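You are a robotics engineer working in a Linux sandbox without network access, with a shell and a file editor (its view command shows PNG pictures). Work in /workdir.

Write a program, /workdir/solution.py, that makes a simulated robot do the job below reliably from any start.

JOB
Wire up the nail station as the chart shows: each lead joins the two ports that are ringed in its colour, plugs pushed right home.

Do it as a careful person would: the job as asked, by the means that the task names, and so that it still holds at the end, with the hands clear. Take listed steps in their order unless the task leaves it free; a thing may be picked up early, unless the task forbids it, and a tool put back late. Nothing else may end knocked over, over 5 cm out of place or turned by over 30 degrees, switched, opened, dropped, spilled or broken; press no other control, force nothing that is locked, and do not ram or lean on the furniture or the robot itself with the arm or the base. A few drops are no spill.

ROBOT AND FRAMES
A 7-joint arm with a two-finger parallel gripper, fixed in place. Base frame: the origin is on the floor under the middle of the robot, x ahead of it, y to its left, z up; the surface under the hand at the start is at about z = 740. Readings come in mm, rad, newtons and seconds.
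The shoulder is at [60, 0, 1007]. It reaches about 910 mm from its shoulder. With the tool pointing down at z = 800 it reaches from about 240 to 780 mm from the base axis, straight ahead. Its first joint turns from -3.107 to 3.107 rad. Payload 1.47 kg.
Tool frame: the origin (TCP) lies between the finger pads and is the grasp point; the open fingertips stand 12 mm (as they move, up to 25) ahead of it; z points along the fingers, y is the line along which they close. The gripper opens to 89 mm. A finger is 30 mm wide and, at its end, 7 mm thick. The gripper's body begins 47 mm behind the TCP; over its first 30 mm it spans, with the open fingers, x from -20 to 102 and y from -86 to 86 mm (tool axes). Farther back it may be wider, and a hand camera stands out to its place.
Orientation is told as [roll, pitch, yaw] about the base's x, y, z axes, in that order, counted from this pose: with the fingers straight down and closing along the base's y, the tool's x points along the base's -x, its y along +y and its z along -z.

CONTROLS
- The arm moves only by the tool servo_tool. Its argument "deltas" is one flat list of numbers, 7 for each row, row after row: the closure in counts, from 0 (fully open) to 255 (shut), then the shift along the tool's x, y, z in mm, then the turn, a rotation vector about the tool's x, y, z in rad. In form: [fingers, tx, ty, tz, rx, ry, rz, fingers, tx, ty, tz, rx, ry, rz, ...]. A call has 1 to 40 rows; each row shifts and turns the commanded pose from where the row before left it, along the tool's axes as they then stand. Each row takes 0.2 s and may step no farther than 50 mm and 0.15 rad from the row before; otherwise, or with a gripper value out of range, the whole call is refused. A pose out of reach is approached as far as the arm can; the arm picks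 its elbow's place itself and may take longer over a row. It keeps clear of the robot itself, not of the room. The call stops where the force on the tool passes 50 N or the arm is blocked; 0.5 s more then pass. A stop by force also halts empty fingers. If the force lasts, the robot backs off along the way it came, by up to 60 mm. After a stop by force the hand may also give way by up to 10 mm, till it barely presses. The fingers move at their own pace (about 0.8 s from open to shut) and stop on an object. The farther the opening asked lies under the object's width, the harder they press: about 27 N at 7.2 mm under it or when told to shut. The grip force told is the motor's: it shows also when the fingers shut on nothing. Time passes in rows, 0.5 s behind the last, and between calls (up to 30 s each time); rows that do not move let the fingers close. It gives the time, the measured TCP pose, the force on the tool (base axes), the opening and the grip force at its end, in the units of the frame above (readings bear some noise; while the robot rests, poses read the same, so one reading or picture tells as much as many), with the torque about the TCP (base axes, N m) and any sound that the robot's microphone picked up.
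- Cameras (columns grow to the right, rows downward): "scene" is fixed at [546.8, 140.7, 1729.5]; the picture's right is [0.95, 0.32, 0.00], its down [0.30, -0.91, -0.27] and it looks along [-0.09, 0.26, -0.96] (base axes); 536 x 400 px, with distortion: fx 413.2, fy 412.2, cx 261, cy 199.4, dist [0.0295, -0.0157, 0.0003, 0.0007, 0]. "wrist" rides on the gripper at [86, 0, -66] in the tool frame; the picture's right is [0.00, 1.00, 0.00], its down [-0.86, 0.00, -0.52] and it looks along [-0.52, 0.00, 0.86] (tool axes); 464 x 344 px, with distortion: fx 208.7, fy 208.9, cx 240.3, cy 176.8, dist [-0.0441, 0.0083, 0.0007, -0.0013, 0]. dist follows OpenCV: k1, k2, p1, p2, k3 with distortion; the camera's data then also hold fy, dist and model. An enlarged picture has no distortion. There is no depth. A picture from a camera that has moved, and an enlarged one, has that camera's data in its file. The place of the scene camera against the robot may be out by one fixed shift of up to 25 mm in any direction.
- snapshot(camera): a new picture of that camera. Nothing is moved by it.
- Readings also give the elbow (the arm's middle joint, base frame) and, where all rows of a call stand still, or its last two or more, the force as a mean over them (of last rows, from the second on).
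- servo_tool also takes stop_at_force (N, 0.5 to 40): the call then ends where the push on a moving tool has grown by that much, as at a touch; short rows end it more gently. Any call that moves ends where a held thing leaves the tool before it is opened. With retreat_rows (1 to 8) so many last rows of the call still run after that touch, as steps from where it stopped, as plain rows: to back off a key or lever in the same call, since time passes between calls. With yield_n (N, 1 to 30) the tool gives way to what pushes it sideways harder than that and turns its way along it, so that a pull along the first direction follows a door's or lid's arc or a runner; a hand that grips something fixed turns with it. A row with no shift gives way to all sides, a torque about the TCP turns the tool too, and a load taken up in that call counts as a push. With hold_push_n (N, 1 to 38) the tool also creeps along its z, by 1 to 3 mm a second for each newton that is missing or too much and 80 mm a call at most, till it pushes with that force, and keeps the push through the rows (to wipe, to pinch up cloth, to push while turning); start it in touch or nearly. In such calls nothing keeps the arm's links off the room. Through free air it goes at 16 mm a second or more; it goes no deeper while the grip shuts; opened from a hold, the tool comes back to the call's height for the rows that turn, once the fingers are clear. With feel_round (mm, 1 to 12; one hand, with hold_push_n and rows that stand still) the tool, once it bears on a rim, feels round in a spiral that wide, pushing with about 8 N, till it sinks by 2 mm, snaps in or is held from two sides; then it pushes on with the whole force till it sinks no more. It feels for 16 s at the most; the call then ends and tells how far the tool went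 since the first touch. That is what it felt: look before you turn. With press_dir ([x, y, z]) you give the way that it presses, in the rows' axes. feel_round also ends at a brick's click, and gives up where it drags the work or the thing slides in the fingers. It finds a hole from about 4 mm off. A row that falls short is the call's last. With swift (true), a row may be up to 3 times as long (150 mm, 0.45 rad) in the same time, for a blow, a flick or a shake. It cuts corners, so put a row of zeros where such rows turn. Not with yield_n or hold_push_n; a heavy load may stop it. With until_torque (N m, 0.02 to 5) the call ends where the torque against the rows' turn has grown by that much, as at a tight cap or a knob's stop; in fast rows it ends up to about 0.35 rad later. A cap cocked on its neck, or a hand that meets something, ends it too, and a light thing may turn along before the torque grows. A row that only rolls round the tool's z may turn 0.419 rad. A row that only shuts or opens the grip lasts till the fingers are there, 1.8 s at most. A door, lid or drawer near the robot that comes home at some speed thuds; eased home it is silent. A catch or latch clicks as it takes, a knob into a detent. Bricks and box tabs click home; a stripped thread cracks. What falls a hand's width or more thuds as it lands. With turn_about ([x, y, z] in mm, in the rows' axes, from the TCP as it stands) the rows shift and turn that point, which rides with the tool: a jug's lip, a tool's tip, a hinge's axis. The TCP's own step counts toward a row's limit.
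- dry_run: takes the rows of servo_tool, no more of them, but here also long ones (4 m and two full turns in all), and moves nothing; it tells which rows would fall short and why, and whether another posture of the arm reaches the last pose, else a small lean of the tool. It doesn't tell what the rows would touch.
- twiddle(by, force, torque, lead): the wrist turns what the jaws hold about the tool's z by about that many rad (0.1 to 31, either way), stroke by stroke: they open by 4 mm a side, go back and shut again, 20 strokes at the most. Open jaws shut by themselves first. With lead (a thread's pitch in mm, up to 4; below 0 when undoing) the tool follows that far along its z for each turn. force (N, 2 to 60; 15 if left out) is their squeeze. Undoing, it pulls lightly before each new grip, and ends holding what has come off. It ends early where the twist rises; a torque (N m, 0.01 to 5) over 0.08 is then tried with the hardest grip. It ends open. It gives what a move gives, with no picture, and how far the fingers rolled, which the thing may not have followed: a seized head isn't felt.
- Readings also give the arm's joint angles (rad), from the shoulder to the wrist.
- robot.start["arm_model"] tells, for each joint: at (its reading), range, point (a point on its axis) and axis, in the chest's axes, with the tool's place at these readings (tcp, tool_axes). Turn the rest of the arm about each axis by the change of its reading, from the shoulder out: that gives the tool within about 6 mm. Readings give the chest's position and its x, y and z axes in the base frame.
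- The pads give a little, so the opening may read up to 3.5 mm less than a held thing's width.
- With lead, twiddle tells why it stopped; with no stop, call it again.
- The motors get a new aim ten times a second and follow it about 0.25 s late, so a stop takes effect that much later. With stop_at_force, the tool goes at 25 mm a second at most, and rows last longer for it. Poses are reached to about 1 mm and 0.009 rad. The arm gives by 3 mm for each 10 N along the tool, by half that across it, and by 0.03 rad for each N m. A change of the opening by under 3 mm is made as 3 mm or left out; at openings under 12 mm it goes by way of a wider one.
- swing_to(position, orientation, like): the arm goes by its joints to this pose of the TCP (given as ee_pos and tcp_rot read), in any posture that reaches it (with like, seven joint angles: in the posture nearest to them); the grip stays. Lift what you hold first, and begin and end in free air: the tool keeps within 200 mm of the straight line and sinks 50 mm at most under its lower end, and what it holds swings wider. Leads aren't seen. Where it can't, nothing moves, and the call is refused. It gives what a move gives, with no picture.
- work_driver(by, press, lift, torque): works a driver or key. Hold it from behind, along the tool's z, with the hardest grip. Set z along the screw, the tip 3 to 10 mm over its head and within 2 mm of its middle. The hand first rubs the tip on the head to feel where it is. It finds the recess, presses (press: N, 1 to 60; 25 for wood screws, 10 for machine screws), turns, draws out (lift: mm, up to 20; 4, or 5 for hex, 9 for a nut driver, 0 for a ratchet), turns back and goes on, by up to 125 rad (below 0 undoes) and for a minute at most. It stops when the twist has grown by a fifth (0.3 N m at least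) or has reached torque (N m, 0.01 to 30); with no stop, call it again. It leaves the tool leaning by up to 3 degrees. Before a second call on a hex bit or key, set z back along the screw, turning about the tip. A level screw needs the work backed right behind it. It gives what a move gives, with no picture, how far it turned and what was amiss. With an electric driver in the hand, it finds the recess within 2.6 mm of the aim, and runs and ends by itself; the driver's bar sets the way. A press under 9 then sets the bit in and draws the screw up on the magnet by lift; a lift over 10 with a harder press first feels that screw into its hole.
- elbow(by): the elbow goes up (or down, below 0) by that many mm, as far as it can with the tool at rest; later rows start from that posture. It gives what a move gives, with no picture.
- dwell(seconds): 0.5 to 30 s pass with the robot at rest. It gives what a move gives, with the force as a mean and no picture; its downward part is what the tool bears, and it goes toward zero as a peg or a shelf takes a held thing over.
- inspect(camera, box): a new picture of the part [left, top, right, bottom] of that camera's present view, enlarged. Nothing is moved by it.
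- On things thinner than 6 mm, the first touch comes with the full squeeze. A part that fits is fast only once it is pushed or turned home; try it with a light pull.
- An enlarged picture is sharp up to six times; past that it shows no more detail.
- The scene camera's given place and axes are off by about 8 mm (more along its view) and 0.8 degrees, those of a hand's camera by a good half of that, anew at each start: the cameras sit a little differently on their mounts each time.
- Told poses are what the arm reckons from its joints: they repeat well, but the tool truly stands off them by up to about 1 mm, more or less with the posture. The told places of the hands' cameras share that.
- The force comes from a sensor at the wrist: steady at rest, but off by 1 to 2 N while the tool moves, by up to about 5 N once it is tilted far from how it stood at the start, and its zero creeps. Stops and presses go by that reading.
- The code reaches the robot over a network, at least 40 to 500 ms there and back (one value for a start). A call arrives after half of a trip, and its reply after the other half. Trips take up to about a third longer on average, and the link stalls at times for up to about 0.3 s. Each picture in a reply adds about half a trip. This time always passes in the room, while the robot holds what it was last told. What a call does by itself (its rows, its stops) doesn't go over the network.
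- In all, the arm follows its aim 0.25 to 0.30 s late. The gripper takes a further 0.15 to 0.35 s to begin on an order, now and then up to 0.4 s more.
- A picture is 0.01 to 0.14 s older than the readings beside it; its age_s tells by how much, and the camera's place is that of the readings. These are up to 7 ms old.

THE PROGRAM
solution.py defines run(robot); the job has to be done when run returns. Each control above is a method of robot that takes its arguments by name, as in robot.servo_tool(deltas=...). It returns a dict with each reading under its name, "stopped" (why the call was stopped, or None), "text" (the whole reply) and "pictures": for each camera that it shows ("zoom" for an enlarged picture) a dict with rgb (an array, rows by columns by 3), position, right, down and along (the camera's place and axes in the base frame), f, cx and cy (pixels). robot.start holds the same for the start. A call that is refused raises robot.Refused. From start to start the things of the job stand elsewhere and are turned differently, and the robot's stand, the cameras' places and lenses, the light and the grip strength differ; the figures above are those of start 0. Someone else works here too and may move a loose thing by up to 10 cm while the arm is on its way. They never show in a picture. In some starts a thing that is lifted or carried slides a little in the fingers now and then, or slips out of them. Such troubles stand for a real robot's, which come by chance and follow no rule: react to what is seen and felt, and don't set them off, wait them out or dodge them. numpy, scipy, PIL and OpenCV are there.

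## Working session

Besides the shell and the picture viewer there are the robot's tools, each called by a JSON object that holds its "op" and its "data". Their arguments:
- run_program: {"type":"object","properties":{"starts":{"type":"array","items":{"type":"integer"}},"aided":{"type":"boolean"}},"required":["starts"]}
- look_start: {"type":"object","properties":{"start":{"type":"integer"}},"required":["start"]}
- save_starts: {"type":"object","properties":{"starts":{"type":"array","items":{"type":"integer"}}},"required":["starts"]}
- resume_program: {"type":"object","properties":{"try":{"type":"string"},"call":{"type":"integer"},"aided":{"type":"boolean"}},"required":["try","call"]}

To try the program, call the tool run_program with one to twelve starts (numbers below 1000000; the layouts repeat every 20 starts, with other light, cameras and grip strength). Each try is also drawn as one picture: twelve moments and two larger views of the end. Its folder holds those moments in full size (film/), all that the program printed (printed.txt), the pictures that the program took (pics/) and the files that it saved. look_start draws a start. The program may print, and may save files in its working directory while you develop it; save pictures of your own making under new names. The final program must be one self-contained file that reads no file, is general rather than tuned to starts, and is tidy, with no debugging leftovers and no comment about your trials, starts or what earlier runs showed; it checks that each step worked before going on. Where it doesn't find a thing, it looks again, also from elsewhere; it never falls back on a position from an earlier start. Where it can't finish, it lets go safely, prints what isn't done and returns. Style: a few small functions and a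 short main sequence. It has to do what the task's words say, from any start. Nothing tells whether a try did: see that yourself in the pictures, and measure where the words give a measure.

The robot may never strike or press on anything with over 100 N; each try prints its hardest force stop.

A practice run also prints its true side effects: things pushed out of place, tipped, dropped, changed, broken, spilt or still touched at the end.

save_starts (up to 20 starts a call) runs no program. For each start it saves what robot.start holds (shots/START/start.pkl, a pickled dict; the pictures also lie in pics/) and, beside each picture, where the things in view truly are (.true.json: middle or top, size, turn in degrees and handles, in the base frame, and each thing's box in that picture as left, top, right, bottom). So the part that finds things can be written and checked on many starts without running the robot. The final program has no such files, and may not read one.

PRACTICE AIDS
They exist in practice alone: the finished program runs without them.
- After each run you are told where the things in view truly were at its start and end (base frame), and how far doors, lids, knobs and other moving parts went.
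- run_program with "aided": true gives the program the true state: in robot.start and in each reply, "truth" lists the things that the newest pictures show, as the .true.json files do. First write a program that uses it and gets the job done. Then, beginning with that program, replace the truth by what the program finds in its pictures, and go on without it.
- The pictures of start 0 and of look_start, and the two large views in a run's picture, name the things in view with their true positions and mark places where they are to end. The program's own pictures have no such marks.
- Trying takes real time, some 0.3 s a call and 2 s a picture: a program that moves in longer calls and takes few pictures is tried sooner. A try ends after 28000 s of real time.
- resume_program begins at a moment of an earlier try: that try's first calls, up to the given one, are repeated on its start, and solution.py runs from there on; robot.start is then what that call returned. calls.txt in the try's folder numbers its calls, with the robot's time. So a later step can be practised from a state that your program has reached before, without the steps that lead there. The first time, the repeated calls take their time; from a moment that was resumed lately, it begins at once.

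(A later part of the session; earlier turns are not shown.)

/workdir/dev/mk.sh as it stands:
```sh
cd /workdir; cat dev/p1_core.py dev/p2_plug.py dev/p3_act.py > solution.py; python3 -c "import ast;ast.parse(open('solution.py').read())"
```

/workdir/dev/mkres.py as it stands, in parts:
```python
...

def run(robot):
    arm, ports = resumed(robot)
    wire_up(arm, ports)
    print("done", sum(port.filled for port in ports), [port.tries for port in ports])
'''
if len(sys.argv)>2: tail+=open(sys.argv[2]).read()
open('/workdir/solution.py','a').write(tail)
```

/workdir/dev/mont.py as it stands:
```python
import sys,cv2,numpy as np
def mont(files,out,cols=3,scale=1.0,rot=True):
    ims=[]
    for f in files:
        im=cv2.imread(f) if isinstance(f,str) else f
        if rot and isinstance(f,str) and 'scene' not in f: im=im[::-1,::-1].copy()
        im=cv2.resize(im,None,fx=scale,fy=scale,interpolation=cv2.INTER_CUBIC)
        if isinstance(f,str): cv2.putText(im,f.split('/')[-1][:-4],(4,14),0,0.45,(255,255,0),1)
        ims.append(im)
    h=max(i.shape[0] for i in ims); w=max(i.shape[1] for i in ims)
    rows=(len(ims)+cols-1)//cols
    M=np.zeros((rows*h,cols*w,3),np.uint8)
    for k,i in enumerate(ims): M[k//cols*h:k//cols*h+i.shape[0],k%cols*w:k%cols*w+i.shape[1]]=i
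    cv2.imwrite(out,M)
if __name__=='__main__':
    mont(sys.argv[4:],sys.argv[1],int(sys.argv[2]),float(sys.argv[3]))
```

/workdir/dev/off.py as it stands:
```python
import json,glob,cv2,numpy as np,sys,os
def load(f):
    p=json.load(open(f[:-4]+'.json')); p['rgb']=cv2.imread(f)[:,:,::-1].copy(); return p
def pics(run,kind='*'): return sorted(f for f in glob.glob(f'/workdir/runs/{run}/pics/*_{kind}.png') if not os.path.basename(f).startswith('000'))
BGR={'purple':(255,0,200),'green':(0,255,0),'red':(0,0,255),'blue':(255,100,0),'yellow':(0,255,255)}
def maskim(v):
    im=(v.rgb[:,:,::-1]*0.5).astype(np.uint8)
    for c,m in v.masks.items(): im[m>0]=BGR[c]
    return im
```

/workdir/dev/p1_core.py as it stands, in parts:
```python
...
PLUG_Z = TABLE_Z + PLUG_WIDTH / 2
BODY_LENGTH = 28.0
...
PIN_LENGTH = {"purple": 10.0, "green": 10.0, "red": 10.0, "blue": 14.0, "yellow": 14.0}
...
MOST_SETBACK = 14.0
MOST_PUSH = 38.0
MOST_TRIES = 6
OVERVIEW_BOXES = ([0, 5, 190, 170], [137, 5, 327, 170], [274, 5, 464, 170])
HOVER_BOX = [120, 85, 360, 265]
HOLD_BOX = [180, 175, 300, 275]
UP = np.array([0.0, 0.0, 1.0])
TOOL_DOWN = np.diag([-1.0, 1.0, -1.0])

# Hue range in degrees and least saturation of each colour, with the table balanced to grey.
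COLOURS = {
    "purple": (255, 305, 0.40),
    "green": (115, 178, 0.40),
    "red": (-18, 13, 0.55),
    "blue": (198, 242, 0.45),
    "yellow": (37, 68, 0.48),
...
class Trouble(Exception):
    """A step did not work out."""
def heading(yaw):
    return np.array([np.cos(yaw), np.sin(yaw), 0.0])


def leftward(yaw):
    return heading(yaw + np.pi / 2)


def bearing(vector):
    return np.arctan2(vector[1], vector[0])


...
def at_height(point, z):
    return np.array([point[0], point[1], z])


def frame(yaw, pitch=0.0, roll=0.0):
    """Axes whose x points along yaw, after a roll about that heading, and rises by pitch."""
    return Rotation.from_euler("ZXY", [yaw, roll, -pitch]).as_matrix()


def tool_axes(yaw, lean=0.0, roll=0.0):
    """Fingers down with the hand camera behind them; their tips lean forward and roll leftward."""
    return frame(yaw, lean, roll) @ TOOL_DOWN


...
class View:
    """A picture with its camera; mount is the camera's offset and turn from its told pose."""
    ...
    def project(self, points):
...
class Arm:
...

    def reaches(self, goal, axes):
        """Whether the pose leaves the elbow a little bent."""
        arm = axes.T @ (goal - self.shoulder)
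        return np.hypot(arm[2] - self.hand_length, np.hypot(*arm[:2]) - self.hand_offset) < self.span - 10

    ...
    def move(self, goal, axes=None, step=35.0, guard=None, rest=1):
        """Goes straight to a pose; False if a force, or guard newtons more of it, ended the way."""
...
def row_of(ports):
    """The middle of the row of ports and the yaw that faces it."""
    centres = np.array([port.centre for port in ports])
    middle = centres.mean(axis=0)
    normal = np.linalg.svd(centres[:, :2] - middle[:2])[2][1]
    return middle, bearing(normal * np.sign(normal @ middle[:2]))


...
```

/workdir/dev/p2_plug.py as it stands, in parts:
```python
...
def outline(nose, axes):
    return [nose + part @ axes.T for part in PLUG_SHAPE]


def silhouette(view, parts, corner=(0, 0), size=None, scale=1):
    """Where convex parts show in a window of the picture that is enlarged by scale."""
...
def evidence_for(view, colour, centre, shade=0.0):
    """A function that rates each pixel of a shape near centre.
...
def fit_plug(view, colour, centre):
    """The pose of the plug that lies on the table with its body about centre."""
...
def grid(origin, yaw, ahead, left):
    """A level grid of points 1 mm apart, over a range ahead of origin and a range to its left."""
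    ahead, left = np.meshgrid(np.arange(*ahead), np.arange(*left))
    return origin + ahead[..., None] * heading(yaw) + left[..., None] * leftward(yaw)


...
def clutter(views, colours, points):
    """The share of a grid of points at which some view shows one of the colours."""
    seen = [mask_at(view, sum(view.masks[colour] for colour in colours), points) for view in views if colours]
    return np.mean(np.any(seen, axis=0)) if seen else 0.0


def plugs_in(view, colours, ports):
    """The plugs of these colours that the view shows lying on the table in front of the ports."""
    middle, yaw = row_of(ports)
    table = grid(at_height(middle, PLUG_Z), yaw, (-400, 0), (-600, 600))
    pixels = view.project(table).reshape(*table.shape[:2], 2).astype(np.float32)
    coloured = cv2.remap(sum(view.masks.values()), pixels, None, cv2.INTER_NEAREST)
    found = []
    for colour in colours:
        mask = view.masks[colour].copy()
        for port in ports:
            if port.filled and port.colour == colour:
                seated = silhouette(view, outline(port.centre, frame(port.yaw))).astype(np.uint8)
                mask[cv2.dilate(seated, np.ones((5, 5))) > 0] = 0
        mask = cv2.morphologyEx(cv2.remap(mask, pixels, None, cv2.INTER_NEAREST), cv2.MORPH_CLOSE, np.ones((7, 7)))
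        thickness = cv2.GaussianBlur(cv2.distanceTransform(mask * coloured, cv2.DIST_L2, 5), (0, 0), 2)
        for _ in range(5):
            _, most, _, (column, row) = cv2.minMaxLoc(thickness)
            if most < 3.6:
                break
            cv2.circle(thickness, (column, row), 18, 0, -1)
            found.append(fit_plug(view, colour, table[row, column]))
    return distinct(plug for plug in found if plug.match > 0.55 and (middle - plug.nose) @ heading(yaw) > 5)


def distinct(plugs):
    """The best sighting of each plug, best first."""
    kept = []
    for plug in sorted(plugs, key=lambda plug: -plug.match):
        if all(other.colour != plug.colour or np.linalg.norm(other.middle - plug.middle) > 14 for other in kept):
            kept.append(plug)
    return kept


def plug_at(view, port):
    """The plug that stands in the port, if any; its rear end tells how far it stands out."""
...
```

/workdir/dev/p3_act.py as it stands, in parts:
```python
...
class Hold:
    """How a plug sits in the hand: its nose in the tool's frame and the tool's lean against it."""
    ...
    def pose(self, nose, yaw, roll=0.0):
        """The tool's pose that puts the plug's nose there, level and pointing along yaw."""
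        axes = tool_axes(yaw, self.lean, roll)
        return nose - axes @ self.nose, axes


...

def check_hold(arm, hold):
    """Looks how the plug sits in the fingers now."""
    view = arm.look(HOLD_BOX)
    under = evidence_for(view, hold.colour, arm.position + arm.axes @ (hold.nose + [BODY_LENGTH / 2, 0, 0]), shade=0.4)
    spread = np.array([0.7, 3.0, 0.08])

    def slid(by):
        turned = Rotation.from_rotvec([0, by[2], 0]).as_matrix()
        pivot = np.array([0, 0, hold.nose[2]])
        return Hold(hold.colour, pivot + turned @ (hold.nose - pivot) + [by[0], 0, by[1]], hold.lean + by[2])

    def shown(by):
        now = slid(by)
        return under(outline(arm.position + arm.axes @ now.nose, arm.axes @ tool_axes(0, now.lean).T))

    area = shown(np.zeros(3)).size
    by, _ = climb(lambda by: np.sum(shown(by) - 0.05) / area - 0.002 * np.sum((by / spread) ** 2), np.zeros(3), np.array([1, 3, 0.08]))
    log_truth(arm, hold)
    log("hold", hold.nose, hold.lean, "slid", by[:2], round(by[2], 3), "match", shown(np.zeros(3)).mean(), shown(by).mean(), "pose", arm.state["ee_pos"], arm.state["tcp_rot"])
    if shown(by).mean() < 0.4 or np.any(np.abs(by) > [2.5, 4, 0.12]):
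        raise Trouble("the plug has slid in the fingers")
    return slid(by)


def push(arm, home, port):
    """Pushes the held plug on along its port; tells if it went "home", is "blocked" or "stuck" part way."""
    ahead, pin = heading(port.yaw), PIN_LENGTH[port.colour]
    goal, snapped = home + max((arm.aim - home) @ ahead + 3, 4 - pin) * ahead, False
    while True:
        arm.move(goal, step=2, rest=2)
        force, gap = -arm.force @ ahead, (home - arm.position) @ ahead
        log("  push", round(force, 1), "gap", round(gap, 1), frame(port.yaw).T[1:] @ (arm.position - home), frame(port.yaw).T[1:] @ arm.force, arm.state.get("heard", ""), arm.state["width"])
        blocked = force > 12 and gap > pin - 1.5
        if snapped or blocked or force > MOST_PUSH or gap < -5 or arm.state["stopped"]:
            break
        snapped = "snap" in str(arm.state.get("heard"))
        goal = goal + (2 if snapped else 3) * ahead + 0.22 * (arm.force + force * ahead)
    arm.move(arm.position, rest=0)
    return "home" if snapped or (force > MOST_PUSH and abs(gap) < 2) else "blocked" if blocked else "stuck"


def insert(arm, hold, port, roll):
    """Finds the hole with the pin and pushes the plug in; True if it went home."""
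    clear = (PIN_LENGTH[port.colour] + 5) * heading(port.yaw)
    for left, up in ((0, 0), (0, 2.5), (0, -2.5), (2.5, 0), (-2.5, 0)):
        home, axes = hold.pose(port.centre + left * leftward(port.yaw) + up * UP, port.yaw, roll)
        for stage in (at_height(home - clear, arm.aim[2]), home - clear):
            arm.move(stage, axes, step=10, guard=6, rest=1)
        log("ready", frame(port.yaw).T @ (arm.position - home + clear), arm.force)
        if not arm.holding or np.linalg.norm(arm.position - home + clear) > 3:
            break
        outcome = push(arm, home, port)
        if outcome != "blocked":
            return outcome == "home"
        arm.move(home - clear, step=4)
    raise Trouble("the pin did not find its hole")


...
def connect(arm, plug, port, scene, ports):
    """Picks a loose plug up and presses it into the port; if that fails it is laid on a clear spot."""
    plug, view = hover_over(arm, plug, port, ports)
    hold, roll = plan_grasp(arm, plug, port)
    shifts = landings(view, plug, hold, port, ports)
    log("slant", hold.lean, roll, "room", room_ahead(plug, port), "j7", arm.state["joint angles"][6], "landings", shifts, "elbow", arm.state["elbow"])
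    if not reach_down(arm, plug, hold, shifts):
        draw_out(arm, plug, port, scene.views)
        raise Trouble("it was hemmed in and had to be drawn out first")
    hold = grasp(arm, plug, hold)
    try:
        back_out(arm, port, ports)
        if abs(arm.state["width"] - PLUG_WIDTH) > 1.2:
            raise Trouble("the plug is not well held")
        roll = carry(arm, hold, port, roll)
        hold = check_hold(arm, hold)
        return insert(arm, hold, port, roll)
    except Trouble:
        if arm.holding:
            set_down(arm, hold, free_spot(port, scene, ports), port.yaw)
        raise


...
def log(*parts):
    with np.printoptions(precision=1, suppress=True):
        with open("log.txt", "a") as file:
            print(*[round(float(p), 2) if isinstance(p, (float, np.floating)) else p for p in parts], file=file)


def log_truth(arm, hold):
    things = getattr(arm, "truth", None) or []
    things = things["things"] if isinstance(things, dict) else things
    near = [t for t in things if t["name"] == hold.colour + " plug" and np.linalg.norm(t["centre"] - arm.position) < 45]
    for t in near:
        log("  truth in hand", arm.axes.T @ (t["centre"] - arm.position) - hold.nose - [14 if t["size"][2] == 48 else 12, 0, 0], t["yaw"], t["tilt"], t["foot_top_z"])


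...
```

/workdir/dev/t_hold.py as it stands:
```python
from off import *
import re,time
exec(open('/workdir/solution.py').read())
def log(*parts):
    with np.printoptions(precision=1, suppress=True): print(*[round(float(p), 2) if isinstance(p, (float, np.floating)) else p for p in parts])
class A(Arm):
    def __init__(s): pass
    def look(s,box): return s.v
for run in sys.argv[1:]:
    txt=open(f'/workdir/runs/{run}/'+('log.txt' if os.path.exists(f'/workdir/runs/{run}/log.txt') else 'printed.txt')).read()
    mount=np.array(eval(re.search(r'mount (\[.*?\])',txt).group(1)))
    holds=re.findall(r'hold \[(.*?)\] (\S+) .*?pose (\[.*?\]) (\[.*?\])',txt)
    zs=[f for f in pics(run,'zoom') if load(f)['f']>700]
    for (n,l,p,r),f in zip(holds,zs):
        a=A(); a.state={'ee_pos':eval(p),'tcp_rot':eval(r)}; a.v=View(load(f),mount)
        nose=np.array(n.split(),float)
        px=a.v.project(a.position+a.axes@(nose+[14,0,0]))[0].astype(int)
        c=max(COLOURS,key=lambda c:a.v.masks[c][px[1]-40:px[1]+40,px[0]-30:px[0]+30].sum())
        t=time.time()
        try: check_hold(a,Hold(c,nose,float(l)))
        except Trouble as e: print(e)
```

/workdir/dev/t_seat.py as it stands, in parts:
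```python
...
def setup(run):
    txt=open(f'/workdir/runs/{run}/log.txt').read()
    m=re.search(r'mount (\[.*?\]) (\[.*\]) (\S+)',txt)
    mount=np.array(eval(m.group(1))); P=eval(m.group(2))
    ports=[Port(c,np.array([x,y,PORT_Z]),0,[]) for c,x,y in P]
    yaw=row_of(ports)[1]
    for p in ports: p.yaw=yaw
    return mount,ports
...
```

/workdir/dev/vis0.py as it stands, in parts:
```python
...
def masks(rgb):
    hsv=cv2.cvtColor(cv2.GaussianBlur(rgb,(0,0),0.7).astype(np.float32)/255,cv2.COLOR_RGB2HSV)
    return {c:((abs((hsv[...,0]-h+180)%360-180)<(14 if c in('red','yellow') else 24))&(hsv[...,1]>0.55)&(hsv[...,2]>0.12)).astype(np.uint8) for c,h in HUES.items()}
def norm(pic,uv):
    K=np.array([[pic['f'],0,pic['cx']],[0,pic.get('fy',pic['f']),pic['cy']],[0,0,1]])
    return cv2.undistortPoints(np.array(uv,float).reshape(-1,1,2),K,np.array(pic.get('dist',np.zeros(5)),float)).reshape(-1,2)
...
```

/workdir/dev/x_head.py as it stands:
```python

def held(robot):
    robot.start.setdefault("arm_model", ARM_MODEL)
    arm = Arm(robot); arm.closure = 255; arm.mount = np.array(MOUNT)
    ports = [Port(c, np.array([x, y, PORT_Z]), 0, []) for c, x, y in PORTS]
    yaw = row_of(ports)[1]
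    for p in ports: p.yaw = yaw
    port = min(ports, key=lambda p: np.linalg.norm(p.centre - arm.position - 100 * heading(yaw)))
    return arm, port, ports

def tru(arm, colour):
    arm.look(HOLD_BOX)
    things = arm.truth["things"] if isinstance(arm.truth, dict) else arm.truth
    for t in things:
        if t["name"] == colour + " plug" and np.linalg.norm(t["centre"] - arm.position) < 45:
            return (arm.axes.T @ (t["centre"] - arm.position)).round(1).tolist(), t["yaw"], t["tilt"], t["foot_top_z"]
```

View /workdir/v/a.png

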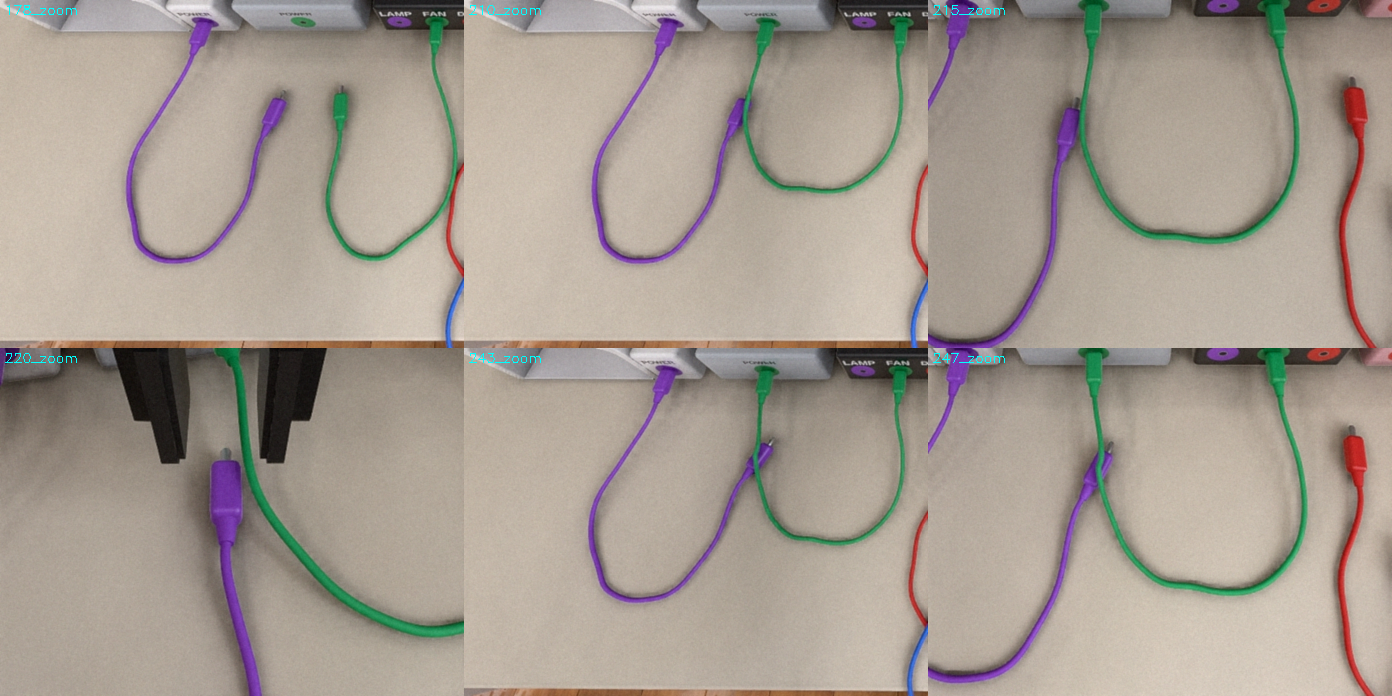

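```bash
cd /workdir && cp dev/p3_act.py dev/p3_old14.py && python3 - <<'EOF'
p='dev/p1_core.py'; s=open(p).read()
s=s.replace('''MOST_PUSH = 38.0
''','''MOST_PUSH = 40.0
''')
s=s.replace('''TOOL_DOWN = np.diag([-1.0, 1.0, -1.0])
''','''TOOL_DOWN = np.diag([-1.0, 1.0, -1.0])

# How far the outstretched arm gives for each newton: outward, leftward and upward.
GIVE = np.array([[0.5, 0.0, 0.4], [0.0, 1.0, 0.0], [0.4, 0.0, 0.9]])
''')
s=s.replace('''    def reaches(self, goal, axes):
''','''    def torque_about(self, point):
        """In N mm."""
        return 1000 * np.array(self.state["wrist_torque"]) + np.cross(self.position - point, self.force)

    def reaches(self, goal, axes):
''')
open(p,'w').write(s)
p='dev/p3_act.py'; s=open(p).read()
a=s.index('def push(arm'); b=s.index('def insert(arm')
s=s[:a]+'''def push(arm, home, port):
    """Pushes the plug on in steps, giving way to side loads and tilt so that the pin cannot jam.

    Tells if it snapped "home", was "blocked" at the port's face or is "stuck" part way.
    """
    ahead, pin, outward = heading(port.yaw), PIN_LENGTH[port.colour], frame(bearing(home))
    give, pivot = outward @ GIVE @ outward.T, port.centre + 5 * ahead
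    across = np.eye(3) - np.outer(ahead, ahead)
    idle_force, idle_torque = arm.force, arm.torque_about(pivot)
    goal, axes = home + max((arm.aim - home) @ ahead + 3, 4 - pin) * ahead, arm.aim_axes
    outcome = "stuck"
    for _ in range(30):
        arm.move(goal, axes, step=2, rest=2)
        force, torque = arm.force - idle_force, arm.torque_about(pivot) - idle_torque
        thrust, gap = -force @ ahead, (home - arm.position) @ ahead
        log("  push", round(thrust, 1), "gap", round(gap, 1), frame(port.yaw).T[1:] @ (arm.position - home), frame(port.yaw).T[1:] @ force, (frame(port.yaw).T[1:] @ torque).round(0), np.degrees(frame(port.yaw).T[1:] @ Rotation.from_matrix(arm.axes @ tool_axes(port.yaw).T).as_rotvec()), arm.state.get("heard", ""), arm.state["width"])
        if outcome == "home" or arm.state["stopped"]:
            break
        if "snap" in str(arm.state.get("heard")):
            outcome = "home"
        elif thrust > 12 and gap > pin - 1.5:
            outcome = "blocked"
            break
        elif thrust > MOST_PUSH or gap < -1.5:
            break
        turn = Rotation.from_rotvec(np.clip(across @ torque / 5000, -0.025, 0.025)).as_matrix()
        goal, axes = pivot + turn @ (goal - pivot) + give @ (4.5 * ahead + 0.8 * across @ force), turn @ axes
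    arm.move(arm.position, arm.axes, rest=0)
    return outcome


'''+s[b:]
open(p,'w').write(s)
open('dev/x_new.py','w').write(open('dev/x_head.py').read()+'''
def run(robot):
    arm, port, ports = held(robot)
    ahead = heading(port.yaw)
    for lean, dyaw, up in ((0, 0, 0), (0.1, 0, 0), (-0.1, 0, 0), (0, 0.07, 0), (0, 0, 0)):
        hold = Hold(port.colour, np.array([-19.6, 0, 23.7]), lean)
        home, axes = hold.pose(port.centre + (up - 14 * lean) * UP - 14 * dyaw * leftward(port.yaw), port.yaw + dyaw)
        arm.move(at_height(home - 19 * ahead, arm.aim[2]), axes, step=10)
        arm.move(home - 19 * ahead, axes, step=10, rest=2)
        log("trial", lean, dyaw, up)
        log(push(arm, home, port), tru(arm, port.colour))
        give = frame(bearing(home)) @ GIVE @ frame(bearing(home)).T
        for i in range(12):
            arm.move(arm.aim + give @ (-6 * ahead + 0.8 * (arm.force - (arm.force @ ahead) * ahead)), step=2, rest=2)
            if (home - arm.position) @ ahead > 8: break
        arm.move(home - 19 * ahead, step=3)
        log("  truth", tru(arm, port.colour))
''')
EOF
python3 dev/mkres.py 014_start32 dev/x_new.py
```

```text
(no output)
```

{"op": "resume_program", "data": {"try": "014_start32", "call": 159, "aided": true}}

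```text
start 32: the program ran to its end; ended at 416 s after 124 calls; force stops 0; side effects: ns blue lead a is still touched; picture: runs/017_start32/film.png
truly, at the start (base frame, mm): purple lead middle [159.0, 505.0, 743.0]; purple plug middle [214.0, 602.0, 746.0], turned -50.0 degrees; purple plug middle [264.0, 543.0, 746.0], turned -50.0 degrees; green lead middle [324.0, 351.0, 743.0]; green plug middle [311.0, 463.0, 746.0], turned -14.0 degrees; green plug middle [387.0, 444.0, 746.0], turned -14.0 degrees; red lead middle [451.0, 304.0, 743.0]; red plug middle [493.0, 409.0, 746.0], turned -41.0 degrees; red plug middle [552.0, 357.0, 746.0], turned -41.0 degrees; blue lead middle [533.0, 158.0, 744.0]; blue plug middle [510.0, 269.0, 746.0], turned -8.0 degrees; blue plug middle [588.0, 259.0, 746.0], turned -8.0 degrees; yellow lead middle [597.0, 83.0, 744.0]; yellow plug middle [654.0, 182.0, 747.0], turned -51.0 degrees; yellow plug middle [706.0, 121.0, 746.0], turned -52.0 degrees
truly, at the end (base frame, mm): purple lead middle [159.0, 505.0, 743.0]; purple plug middle [214.0, 602.0, 746.0], turned -50.0 degrees; purple plug middle [264.0, 543.0, 746.0], turned -50.0 degrees; green lead middle [370.0, 384.0, 749.0]; green plug middle [311.0, 465.0, 746.0], turned -5.0 degrees; green plug middle [476.0, 497.0, 766.0], turned -45.0 degrees; red lead middle [451.0, 372.0, 751.0]; red plug middle [505.0, 467.0, 766.0], turned -45.0 degrees; red plug middle [553.0, 419.0, 765.0], turned -45.0 degrees; blue lead middle [555.0, 261.0, 753.0]; blue plug middle [571.0, 380.0, 768.0], turned -45.0 degrees; blue plug middle [671.0, 303.0, 766.0], turned -45.0 degrees; yellow lead middle [584.0, 143.0, 744.0]; yellow plug middle [669.0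, 212.0, 747.0], turned -78.0 degrees; yellow plug middle [707.0, 122.0, 746.0], turned -77.0 degrees; wiring chart middle [752.0, 733.0, 873.0], turned -49.0 degrees
```

```bash
cd /workdir && cat runs/017_start32/log.txt
```

```text
trial 0 0 0
  push 1.7 gap 11.0 [-1.  -0.5] [-0.8 -1.1] [ -1. -13.] [-0.  -0.4]  12.8
  push 4.3 gap 10.1 [-0.9 -0.3] [-1.2 -1.6] [-2. -0.] [ 0.3 -0.4]  12.8
  push 6.4 gap 9.0 [-1.  0.] [-0.7 -0.9] [-33.  -1.] [ 0.4 -0.4]  12.8
  push 4.7 gap 7.1 [-0.5 -0.1] [-0.9 -2.5] [-13.  -3.] [ 0.3 -0.5]  12.8
  push 6.8 gap 5.9 [-1.  -0.3] [-0.1 -1.8] [-45.  -0.] [ 0.4 -0.4]  12.8
  push 9.4 gap 5.4 [-0.9 -0.6] [-0.3 -1.1] [-68.   3.] [-0.1 -0.4]  12.8
  push 11.4 gap 5.6 [-0.9 -0.9] [-0.4 -1.7] [-43. -16.] [-0.7 -0.5]  12.8
  push 13.3 gap 5.1 [-0.8 -0.9] [-0.  -1.6] [-34. -17.] [-0.8 -0.6]  12.8
  push 16.8 gap 4.9 [-0.6 -1.1] [-0.5 -0.5] [-27. -11.] [-1.  -0.8]  12.8
  push 18.0 gap 4.3 [-0.3 -1.1] [-0.3 -2.1] [-23. -13.] [-1.2 -1.1]  12.8
  push 15.4 gap 0.8 [-0.3 -1.1] [-0.7 -3.2] [-19. -13.] [-1.4 -1.1] snap 12.8
  push 15.8 gap 0.8 [-0.3 -1.1] [-0.9 -2.9] [ 1. 12.] [-1.4 -1.2]  12.8
home ([-6.9, 1.0, 22.8], -46.0, 91, [759.0, 773.0])
  truth ([-8.2, 1.2, 22.9], -46.0, 95, [759.0, 776.0])
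trial 0.1 0 0
  push 2.5 gap 11.5 [-0.9 -2.4] [-0.7 -3.1] [-17.   8.] [-5.5 -0.4]  12.8
  push 4.2 gap 11.4 [-0.9 -2.4] [-0.4 -1.9] [-9.  5.] [-5.5 -0.4]  12.8
  push 8.9 gap 10.9 [-1.1 -2.2] [-0.2 -0.3] [-9. -9.] [-5.5  0. ]  12.8
  push 11.7 gap 10.2 [-1. -2.] [-0.6 -0.4] [  4. -14.] [-5.3 -0. ]  12.8
  push 13.6 gap 9.6 [-1.1 -1.8] [-0.6 -1.3] [20. -8.] [-4.9 -0. ]  12.8
  push 16.4 gap 8.6 [-1.  -1.4] [ 0.4 -0.4] [29.  6.] [-4.5 -0.2]  12.8
  push 18.5 gap 8.1 [-0.7 -1. ] [ 0.4 -1.6] [24.  7.] [-3.9 -0.5]  12.8
  push 22.4 gap 7.4 [-0.6 -0.3] [-0.2 -0.3] [ 43. -31.] [-3.2 -0.4]  12.8
  push 23.5 gap 5.2 [-0.4  0.7] [-0.5  0.1] [102.  -7.] [-2.7 -0.8]  12.8
  push 22.6 gap 2.7 [-0.6  1.6] [-1.4 -1.8] [43.  6.] [-1.2 -0.9]  12.8
  push 16.4 gap -1.3 [-0.4  1.8] [-1.6 -5. ] [ 8. 24.] [-1.  -0.6] snap 12.8
  push 21.4 gap -1.4 [-0.5  1.9] [-0.2 -1.1] [34. 54.] [-0.9 -0.5]  12.8
home ([-7.9, 0.5, 23.2], -46.0, 92, [758.0, 773.0])
  truth ([-7.6, 1.3, 22.6], -45.0, 93, [756.0, 772.0])
trial -0.1 0 0
  push 3.2 gap 11.7 [-0.9 -1.6] [-1.1 -1.7] [23.  6.] [ 5.9 -0.1]  12.8
  push 5.7 gap 10.5 [-1.2 -1.4] [-0.4 -0.8] [10. -1.] [6.5 0.2]  12.8
  push 8.3 gap 10.1 [-1.2 -1.2] [ 0.4 -0.4] [6. 2.] [6.9 0. ]  12.8
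  push 11.6 gap 9.5 [-1.1 -1. ] [ 0.2 -1.9] [-73. -14.] [7.3 0. ]  12.8
  push 9.6 gap 7.6 [-1.  -1.7] [-1.5 -3.2] [-49. -11.] [ 6.7 -0.2]  12.8
  push 12.2 gap 7.7 [-1.1 -2. ] [-0.1 -1.6] [-62.   6.] [ 6.1 -0.4]  12.8
  push 15.3 gap 7.5 [-0.9 -2.3] [-1.  -1.2] [-83.  11.] [ 5.4 -0.6]  12.8
  push 16.2 gap 7.3 [-1.  -2.6] [-0.8 -1.7] [-55.  -7.] [ 4.8 -0.3]  12.8
  push 19.1 gap 6.5 [-1.  -2.6] [ 0.  -1.4] [-68. -15.] [ 4.3 -0.2]  12.8
  push 19.4 gap 6.1 [-0.9 -2.9] [-0.3 -1.2] [-61.  -1.] [ 3.8 -0.5]  12.8
  push 15.7 gap 2.7 [-0.7 -3.6] [-1.  -3.9] [-5. -8.] [ 2.7 -0.7] snap 12.8
  push 16.4 gap 2.2 [-0.7 -3.6] [-0.8 -3.2] [-2. 25.] [ 2.7 -0.5]  12.8
home ([-8.2, 0.6, 22.9], -46.0, 89, [759.0, 773.0])
  truth ([-7.4, 1.0, 23.0], -46.0, 89, [763.0, 777.0])
trial 0 0.07 0
  push 2.5 gap 11.4 [-0.8 -1.8] [-1.1 -2.6] [-9.  6.] [0.3 3.9]  12.8
  push 4.6 gap 10.6 [-0.9 -1.7] [-1.  -1.8] [4. 5.] [0.4 3.8]  12.8
  push 7.4 gap 9.9 [-1.2 -1.4] [-0.4 -0.6] [-10. -10.] [0.7 4.2]  12.8
  push 8.0 gap 9.4 [-1.1 -1.2] [-0.8 -2.2] [-11. -17.] [0.9 4.2]  12.8
  push 8.9 gap 7.3 [-0.8 -1.6] [-0.4 -2.2] [ -7. -40.] [0.7 3.5]  12.8
  push 12.0 gap 7.2 [-0.6 -1.5] [-0.2 -1.2] [-38. -55.] [0.9 3.4]  12.8
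  push 13.1 gap 6.6 [ 0.1 -1.4] [-0.6 -2.1] [-16. -48.] [0.8 2.7]  12.8
  push 15.7 gap 6.5 [ 0.1 -1.5] [ 0.2 -0.9] [ 23. -48.] [0.6 2.4]  12.8
  push 17.0 gap 5.0 [ 0.4 -1.3] [-0.6 -1.7] [-46.  -8.] [0.8 1.5]  12.8
  push 19.9 gap 4.5 [ 0.3 -1.2] [-0.  -0.4] [-54. -43.] [1.  1.5]  12.8
  push 16.9 gap 1.7 [ 0.8 -2. ] [-0.7 -4.2] [ 13. -40.] [0.1 1. ] snap 12.8
  push 16.9 gap 1.1 [ 0.9 -1.9] [-0.9 -2.9] [ -2. -24.] [0.1 0.7]  12.8
home ([-8.0, 0.5, 23.2], -45.0, 92, [758.0, 773.0])
  truth ([-8.7, 1.0, 22.3], -44.0, 93, [760.0, 776.0])
trial 0 0 0
  push 2.3 gap 11.9 [-1.  -2.5] [-1.4 -2.4] [-2. -8.] [ 0.5 -0.1]  12.8
  push 3.8 gap 11.5 [-1.  -2.4] [-0.8 -2.3] [-38.  -3.] [ 0.5 -0.1]  12.8
  push 7.1 gap 10.4 [-1.2 -2.7] [-0.2 -0.9] [-33. -18.] [ 0.2 -0.2]  12.8
  push 4.9 gap 8.7 [-1.  -2.8] [-1.1 -3.2] [-54.   6.] [-0.3 -0.3]  12.8
  push 7.6 gap 8.3 [-1.1 -2.9] [-0.3 -0.8] [12. 36.] [-0.5 -0.4]  12.8
  push 11.4 gap 8.3 [-1.3 -2.5] [-0.2 -0.3] [ 17. -26.] [-0. -0.]  12.8
  push 13.8 gap 7.5 [-0.8 -2.6] [-0.1 -1.9] [-22.  -4.] [ 0.4 -0.2]  12.8
  push 16.1 gap 7.0 [-0.7 -2.5] [-0.5 -1.3] [-22.  -4.] [ 0.5 -0.4]  12.8
  push 19.8 gap 6.6 [-0.7 -2.2] [-0.1 -1. ] [ 9. -8.] [ 0.5 -0.5]  12.8
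  push 22.8 gap 5.6 [-0.8 -2.2] [0.1 0.2] [ 7. -7.] [ 0.6 -0.5]  12.8
  push 19.8 gap 2.7 [-0.4 -1.9] [-1.4 -2.8] [27.  4.] [ 0.7 -0.6]  12.8
  push 18.1 gap 1.3 [-0.8 -1.7] [-0.9 -3.6] [22. 63.] [ 1.2 -0.4] snap 12.8
  push 23.1 gap 1.0 [-1.2 -1.5] [-0.3 -1.1] [94. 25.] [ 1.5 -0. ]  12.8
home ([-9.0, 0.8, 22.0], -45.0, 91, [758.0, 773.0])
  truth ([-8.8, 1.0, 22.1], -45.0, 91, [761.0, 775.0])
```

```bash
cd /workdir && python3 - <<'EOF'
p='dev/p3_act.py'; s=open(p).read()
a=s.index('def check_hold(arm'); b=s.index('def push(arm')
s=s[:a]+'''def check_hold(arm, hold):
    """Looks whether the plug still sits in the fingers as it was taken."""
    view = arm.look(HOLD_BOX)
    nose, axes = arm.position + arm.axes @ hold.nose, arm.axes @ tool_axes(0, hold.lean).T
    under = evidence_for(view, hold.colour, nose - BODY_LENGTH / 2 * axes[:, 0], shade=0.4)
    shown = {slide: under(outline(nose + slide * axes[:, 0], axes)) for slide in np.arange(-8, 8.1, 0.5)}
    slide = max(shown, key=lambda slide: shown[slide].mean() - 0.002 * abs(slide))
    log_truth(arm, hold)
    log("hold", hold.nose, hold.lean, "slid", slide, "match", shown[0].mean(), shown[slide].mean(), "pose", arm.state["ee_pos"], arm.state["tcp_rot"])
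    if shown[slide].mean() < 0.35 or abs(slide) > 3.5:
        raise Trouble("the plug has slid in the fingers")


'''+s[b:]
s=s.replace("        hold = check_hold(arm, hold)\n","        check_hold(arm, hold)\n")
open(p,'w').write(s)
EOF
sh dev/mk.sh; cd dev; python3 t_hold.py 014_start2[13789] 2>/dev/null | head -0; for r in 21 23 27 28 29 30 31 32; do python3 t_hold.py 014_start$r | awk '/^hold/{sub(/.*slid/,""); sub(/ pose.*/,""); printf "%s(%s) ", $1,$4} /fingers/{printf "!! "}'; echo; done
```

```text
-0.5(0.84) 0.0(0.85) -0.5(0.87) 0.0(0.86) 0.5(0.73) -0.5(0.67) 1.5(0.71) 1.0(0.72) 0.0(0.8) 0.0(0.82) 
0.0(0.88) 0.5(0.82) 0.0(0.83) 0.5(0.84) 0.0(0.76) 0.0(0.7) 0.5(0.76) 0.0(0.86) -1.5(0.63) 0.5(0.53) -0.5(0.56) 
-0.5(0.82) 0.0(0.81) 0.0(0.82) -0.5(0.85) 0.5(0.67) 0.0(0.69) -0.5(0.82) 0.5(0.73) 0.5(0.65) 0.0(0.69) 
0.0(0.76) 0.5(0.76) 0.0(0.7) 0.5(0.59) -0.5(0.5) -0.5(0.86) -1.0(0.83) 0.0(0.8) 1.5(0.69) 0.0(0.74) 
-0.5(0.78) 0.0(0.78) 0.0(0.66) 0.0(0.59) 0.0(0.84) 1.0(0.73) 0.0(0.79) 0.5(0.85) 0.0(0.84) -0.5(0.85) 
0.5(0.78) 0.0(0.85) 0.5(0.84) 0.0(0.8) 0.5(0.83) 0.0(0.76) 0.0(0.77) 1.0(0.83) 0.0(0.77) 0.5(0.83) 
-0.5(0.76) 0.0(0.73) 0.0(0.79) 0.0(0.83) 0.5(0.78) 0.0(0.87) 0.0(0.86) 0.0(0.87) 0.0(0.87) 
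0.5(0.78) 0.0(0.7) 0.0(0.71) -0.5(0.66) 0.0(0.68) -1.0(0.54) 0.5(0.75) 1.0(0.74) 0.5(0.78) 0.5(0.76) 
```

```bash
cd /workdir && cat dev/t_seat.py dev/t_over.py; ls shots | tr '\n' ' '; ls runs | tr '\n' ' '
```

```text
from off import *
import re
exec(open('/workdir/solution.py').read())
def setup(run):
    txt=open(f'/workdir/runs/{run}/log.txt').read()
    m=re.search(r'mount (\[.*?\]) (\[.*\]) (\S+)',txt)
    mount=np.array(eval(m.group(1))); P=eval(m.group(2))
    ports=[Port(c,np.array([x,y,PORT_Z]),0,[]) for c,x,y in P]
    yaw=row_of(ports)[1]
    for p in ports: p.yaw=yaw
    return mount,ports
if __name__=='__main__':
  for run in sys.argv[1:]:
    mount,ports=setup(run)
    zs=[f for f in pics(run,'zoom') if load(f)['f']<700]
    G=[]
    for k in range(0,len(zs),3):
        views=[View(load(f),mount) for f in zs[k:k+3]]
        if views[0].origin[2]<1150: continue
        row=[]
        for port in ports:
            view = min(views, key=lambda view: abs(view.project(port.centre)[0, 0] - view.rgb.shape[1] / 2))
            p=plug_at(view,port); row.append((gap_of(p,port),p.match))
        G.append(row)
    G=np.array(G)
    print(run,' '.join(f'{p.colour[0]}:'+(f'{g[g[:,1]>.3,0].min():.1f}..{g[g[:,1]>.3,0].max():.1f}/{g[g[:,1]>.3,1].min():.2f}' if (g[:,1]>.3).any() else '-')+f'|{g[g[:,1]<=.3,1].max():.1f}' for p,g in zip(ports,G.transpose(1,0,2))))
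from t_seat import *
import t_seat as S
def truth(run):
    st=int(run.split('start')[1])%20
    T=[t for t in json.load(open(f'/workdir/shots/{st}/pics/000_scene.true.json'))['things'] if 'plug' in t['name']]
    return [Plug(t['name'].split()[0],np.array(t['centre'])+heading(np.radians(t['yaw']+90))*(14 if t['size'][2]==48 else 12),np.radians(t['yaw']+90)) for t in T]
def evaluate(runs):
    E={c:[] for c in COLOURS}; miss=0
    for run in runs:
        mount,ports=setup(run)
        zs=[f for f in pics(run,'zoom') if load(f)['f']<700][:3]
        found=distinct([p for f in zs for p in plugs_in(S.View(load(f),mount),COLOURS,ports)])
        for t in truth(run):
            c=[p for p in found if p.colour==t.colour and np.linalg.norm(p.nose-t.nose)<10]
            if not c: miss+=1; continue
            d=frame(t.yaw).T@(c[0].nose-t.nose); E[t.colour].append([d[0],d[1],np.degrees(wrap(c[0].yaw-t.yaw)),c[0].match])
    for c,e in E.items():
        e=np.array(e); print('  ',c,e.mean(0).round(2),e.std(0).round(2),e[:,3].min().round(2))
    print('miss',miss)
if __name__=='__main__':
    runs=[f'011_start2{k}' for k in range(1,7)]
    evaluate(runs)
    for k,v in dict(purple=.45,green=.45,red=.55,blue=.55,yellow=.6).items(): S.COLOURS[k]=S.COLOURS[k][:2]+(v,)
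    evaluate(runs)
0 1 10 11 12 13 14 15 16 17 18 19 2 3 4 5 6 7 8 9 002_start0 003_start0 004_start0 005_start0 006_start0 006_start15 007_start0 007_start19 007_start3 007_start4 008_start0 008_start19 009_start0 010_start20 010_start39 011_start21 011_start22 011_start23 011_start24 011_start25 011_start26 012_start22 013_start22 014_start21 014_start23 014_start27 014_start28 014_start29 014_start30 014_start31 014_start32 015_start32 016_start32 017_start32 
```

```bash
cd /workdir && python3 - <<'EOF'
p='dev/p2_plug.py'; s=open(p).read()
a=s.index('def plugs_in(view'); b=s.index('def distinct(')
s=s[:a]+'''def plugs_in(view, colours, ports):
    """The plugs of these colours that the view shows on the table, half hidden ones with a poor match."""
    middle, yaw = row_of(ports)
    table = grid(at_height(middle, PLUG_Z), yaw, (-400, 0), (-600, 600))
    pixels = view.project(table).reshape(*table.shape[:2], 2).astype(np.float32)

    def on_table(mask, bridge):
        flat = cv2.remap(mask, pixels, None, cv2.INTER_NEAREST)
        return cv2.morphologyEx(flat, cv2.MORPH_CLOSE, np.ones((bridge, bridge)))

    coloured, found = on_table(sum(view.masks.values()), 3), []
    for colour in colours:
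        mask = view.masks[colour].copy()
        for port in ports:
            if port.filled and port.colour == colour:
                seated = silhouette(view, outline(port.centre, frame(port.yaw))).astype(np.uint8)
                mask[cv2.dilate(seated, np.ones((5, 5))) > 0] = 0
        thickness = cv2.GaussianBlur(cv2.distanceTransform(on_table(mask, 9) * coloured, cv2.DIST_L2, 5), (0, 0), 2)
        for _ in range(5):
            _, most, _, (column, row) = cv2.minMaxLoc(thickness)
            if most < 2.8:
                break
            cv2.circle(thickness, (column, row), 18, 0, -1)
            found.append(fit_plug(view, colour, table[row, column]))
            found[-1].thick = most
    return distinct(plug for plug in found if plug.match > POOR_MATCH and (middle - plug.nose) @ heading(yaw) > 5)


'''+s[b:]
open(p,'w').write(s)
p='dev/p1_core.py'; s=open(p).read()
s=s.replace("MOST_TRIES = 6\n","MOST_TRIES = 6\nGOOD_MATCH = 0.55\nPOOR_MATCH = 0.1\n")
open(p,'w').write(s)
EOF
sh dev/mk.sh; cd dev; cat > t_weak.py <<'EOF'
from t_seat import *
from mont import mont
import time
from multiprocessing import Pool
def work(run):
    mount,ports=setup(run)
    out=[]
    zs=[f for f in pics(run,'zoom') if load(f)['f']<700]
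    for f in zs:
        v=View(load(f),mount)
        for p in ports: p.filled=plug_at(v,p).match>0.3
        for p in plugs_in(v,COLOURS,ports):
            px=v.project(p.middle)[0]
            inside=min(px[0],px[1],v.rgb.shape[1]-px[0],v.rgb.shape[0]-px[1])
            if p.match<0.6:
                im=v.rgb[:,:,::-1].copy()
                cs=cv2.findContours(silhouette(v,outline(p.nose,frame(p.yaw))).astype(np.uint8),cv2.RETR_EXTERNAL,cv2.CHAIN_APPROX_NONE)[0]
                cv2.drawContours(im,cs,-1,(255,255,255),1)
                h=int(45*v.matrix[0,0]/np.linalg.norm(p.middle-v.origin))
                crop=cv2.resize(cv2.getRectSubPix(im,(2*h,2*h),tuple(px.astype(float))),(130,130))[::-1,::-1].copy()
                cv2.putText(crop,f'{p.colour[0]} {p.match:.2f} {p.thick:.1f}',(2,12),0,0.42,(0,0,0),1)
                cv2.putText(crop,f'{run[2]}{run[-2:]} {f[-12:-9]}',(2,126),0,0.42,(0,0,0),1)
                out.append((p.match,p.thick,inside,crop))
            else: out.append((p.match,p.thick,inside,None))
    return out
if __name__=='__main__':
    t=time.time()
    res=sum(Pool(4).map(work,sys.argv[1:]),[])
    pickle=__import__('pickle'); pickle.dump(res,open('/tmp/weak.pkl','wb'))
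    print(len(res),np.histogram([r[0] for r in res],np.arange(0,1.01,0.1))[0],time.time()-t)
EOF
nproc; python3 t_weak.py 014_start31 014_start23 011_start21 011_start22
```

```text
2
480 [  0   1   8   9  15   6  87 180 168   6] 77.95388340950012
```

```bash
cd /workdir/dev && python3 - <<'EOF'
import pickle,numpy as np
from mont import mont
res=pickle.load(open('/tmp/weak.pkl','rb'))
w=sorted([r for r in res if r[3] is not None],key=lambda r:-r[0])
mont([r[3] for r in w],'/workdir/v/a.png',10,1.0)
print(np.percentile([r[1] for r in res if r[0]>0.6],[0,1,5,50]))
EOF
```

```text
[2.82234883 2.88341565 3.27596092 5.71961308]
```

View /workdir/v/a.png

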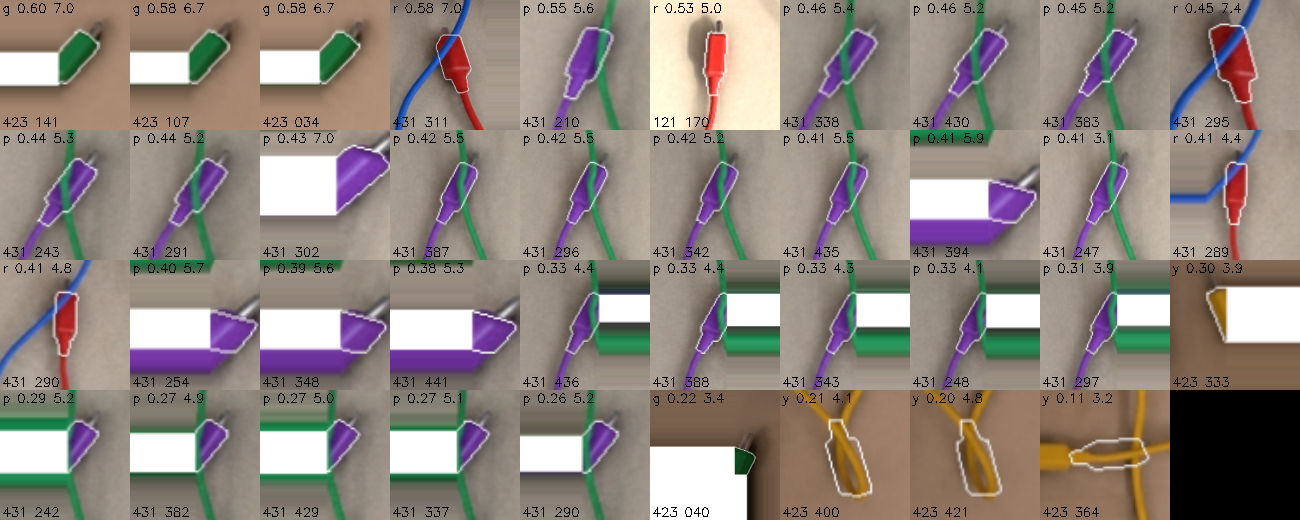

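```bash
cd /workdir && sed -i 's/POOR_MATCH = 0.1$/POOR_MATCH = 0.25/' dev/p1_core.py && sed -i '/found\[-1\].thick = most/d; s/if most < 2.8:/if most < 3:/' dev/p2_plug.py && sed -i 's/abs(slide) > 3.5/abs(slide) > 3/' dev/p3_act.py && sh dev/mk.sh && cd dev && cat > t_land.py <<'EOF'
from t_seat import *
from mont import mont
from multiprocessing import Pool
def work(run):
    mount,ports=setup(run); out=[]
    zs=[f for f in pics(run,'zoom') if load(f)['f']<700 and load(f)['position'][2]<950]
    for f in zs:
        v=View(load(f),mount)
        for p in ports: p.filled=plug_at(v,p).match>0.3
        fw=v.axes[:,2]*[1,1,0]; fw/=np.linalg.norm(fw)
        want=at_height(v.origin+105*fw,PLUG_Z)
        c=[p for p in plugs_in(v,COLOURS,ports) if np.linalg.norm(p.nose-want)<25]
        if not c: continue
        plug=min(c,key=lambda p:np.linalg.norm(p.nose-want))
        centre=plug.nose-19.5*heading(plug.yaw)
        def oc(shift,w): return max(clutter([v],set(COLOURS)-{plug.colour},grid(centre+r*UP,plug.yaw,(shift-16,shift+16),(-w,w))) for r in (-4,8))
        a=[min(oc(s,w) for s in range(-8,9,4)) for w in (12,18)]
        crop=None
        if a[1]>0.002:
            crop=cv2.resize(v.rgb[::-1,::-1,::-1][40:280,112:352],(180,180))
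            cv2.putText(crop,f'{a[0]:.3f} {a[1]:.3f}',(2,12),0,0.45,(255,255,255),1)
            cv2.putText(crop,f'{run[2]}{run[-2:]} {f[-12:-9]}',(2,176),0,0.45,(255,255,255),1)
        out.append(crop)
    return out
if __name__=='__main__':
    res=sum(Pool(2).map(work,sys.argv[1:]),[])
    c=[r for r in res if r is not None]
    print(len(res),len(c)); mont(c,'/workdir/v/a.png',8,1.0)
EOF
python3 t_land.py $(cd ../runs; ls -d 010* 011* 014*)
```

```text
multiprocessing.pool.RemoteTraceback: 
"""
Traceback (most recent call last):
  File "/workdir/dev/t_land.py", line 5, in work
    mount,ports=setup(run); out=[]
                ~~~~~^^^^^
  File "/workdir/dev/t_seat.py", line 5, in setup
    txt=open(f'/workdir/runs/{run}/log.txt').read()
        ~~~~^^^^^^^^^^^^^^^^^^^^^^^^^^^^^^^^
FileNotFoundError: [Errno 2] No such file or directory: '/workdir/runs/010_start20/log.txt'
"""

The above exception was the direct cause of the following exception:

Traceback (most recent call last):
  File "/workdir/dev/t_land.py", line 26, in <module>
    res=sum(Pool(2).map(work,sys.argv[1:]),[])
            ~~~~~~~~~~~^^^^^^^^^^^^^^^^^^^
FileNotFoundError: [Errno 2] No such file or directory: '/workdir/runs/010_start20/log.txt'
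```

```bash
cd /workdir/dev && python3 t_land.py $(cd ../runs; ls -d 011* 014*)
```

```text
81 2
```

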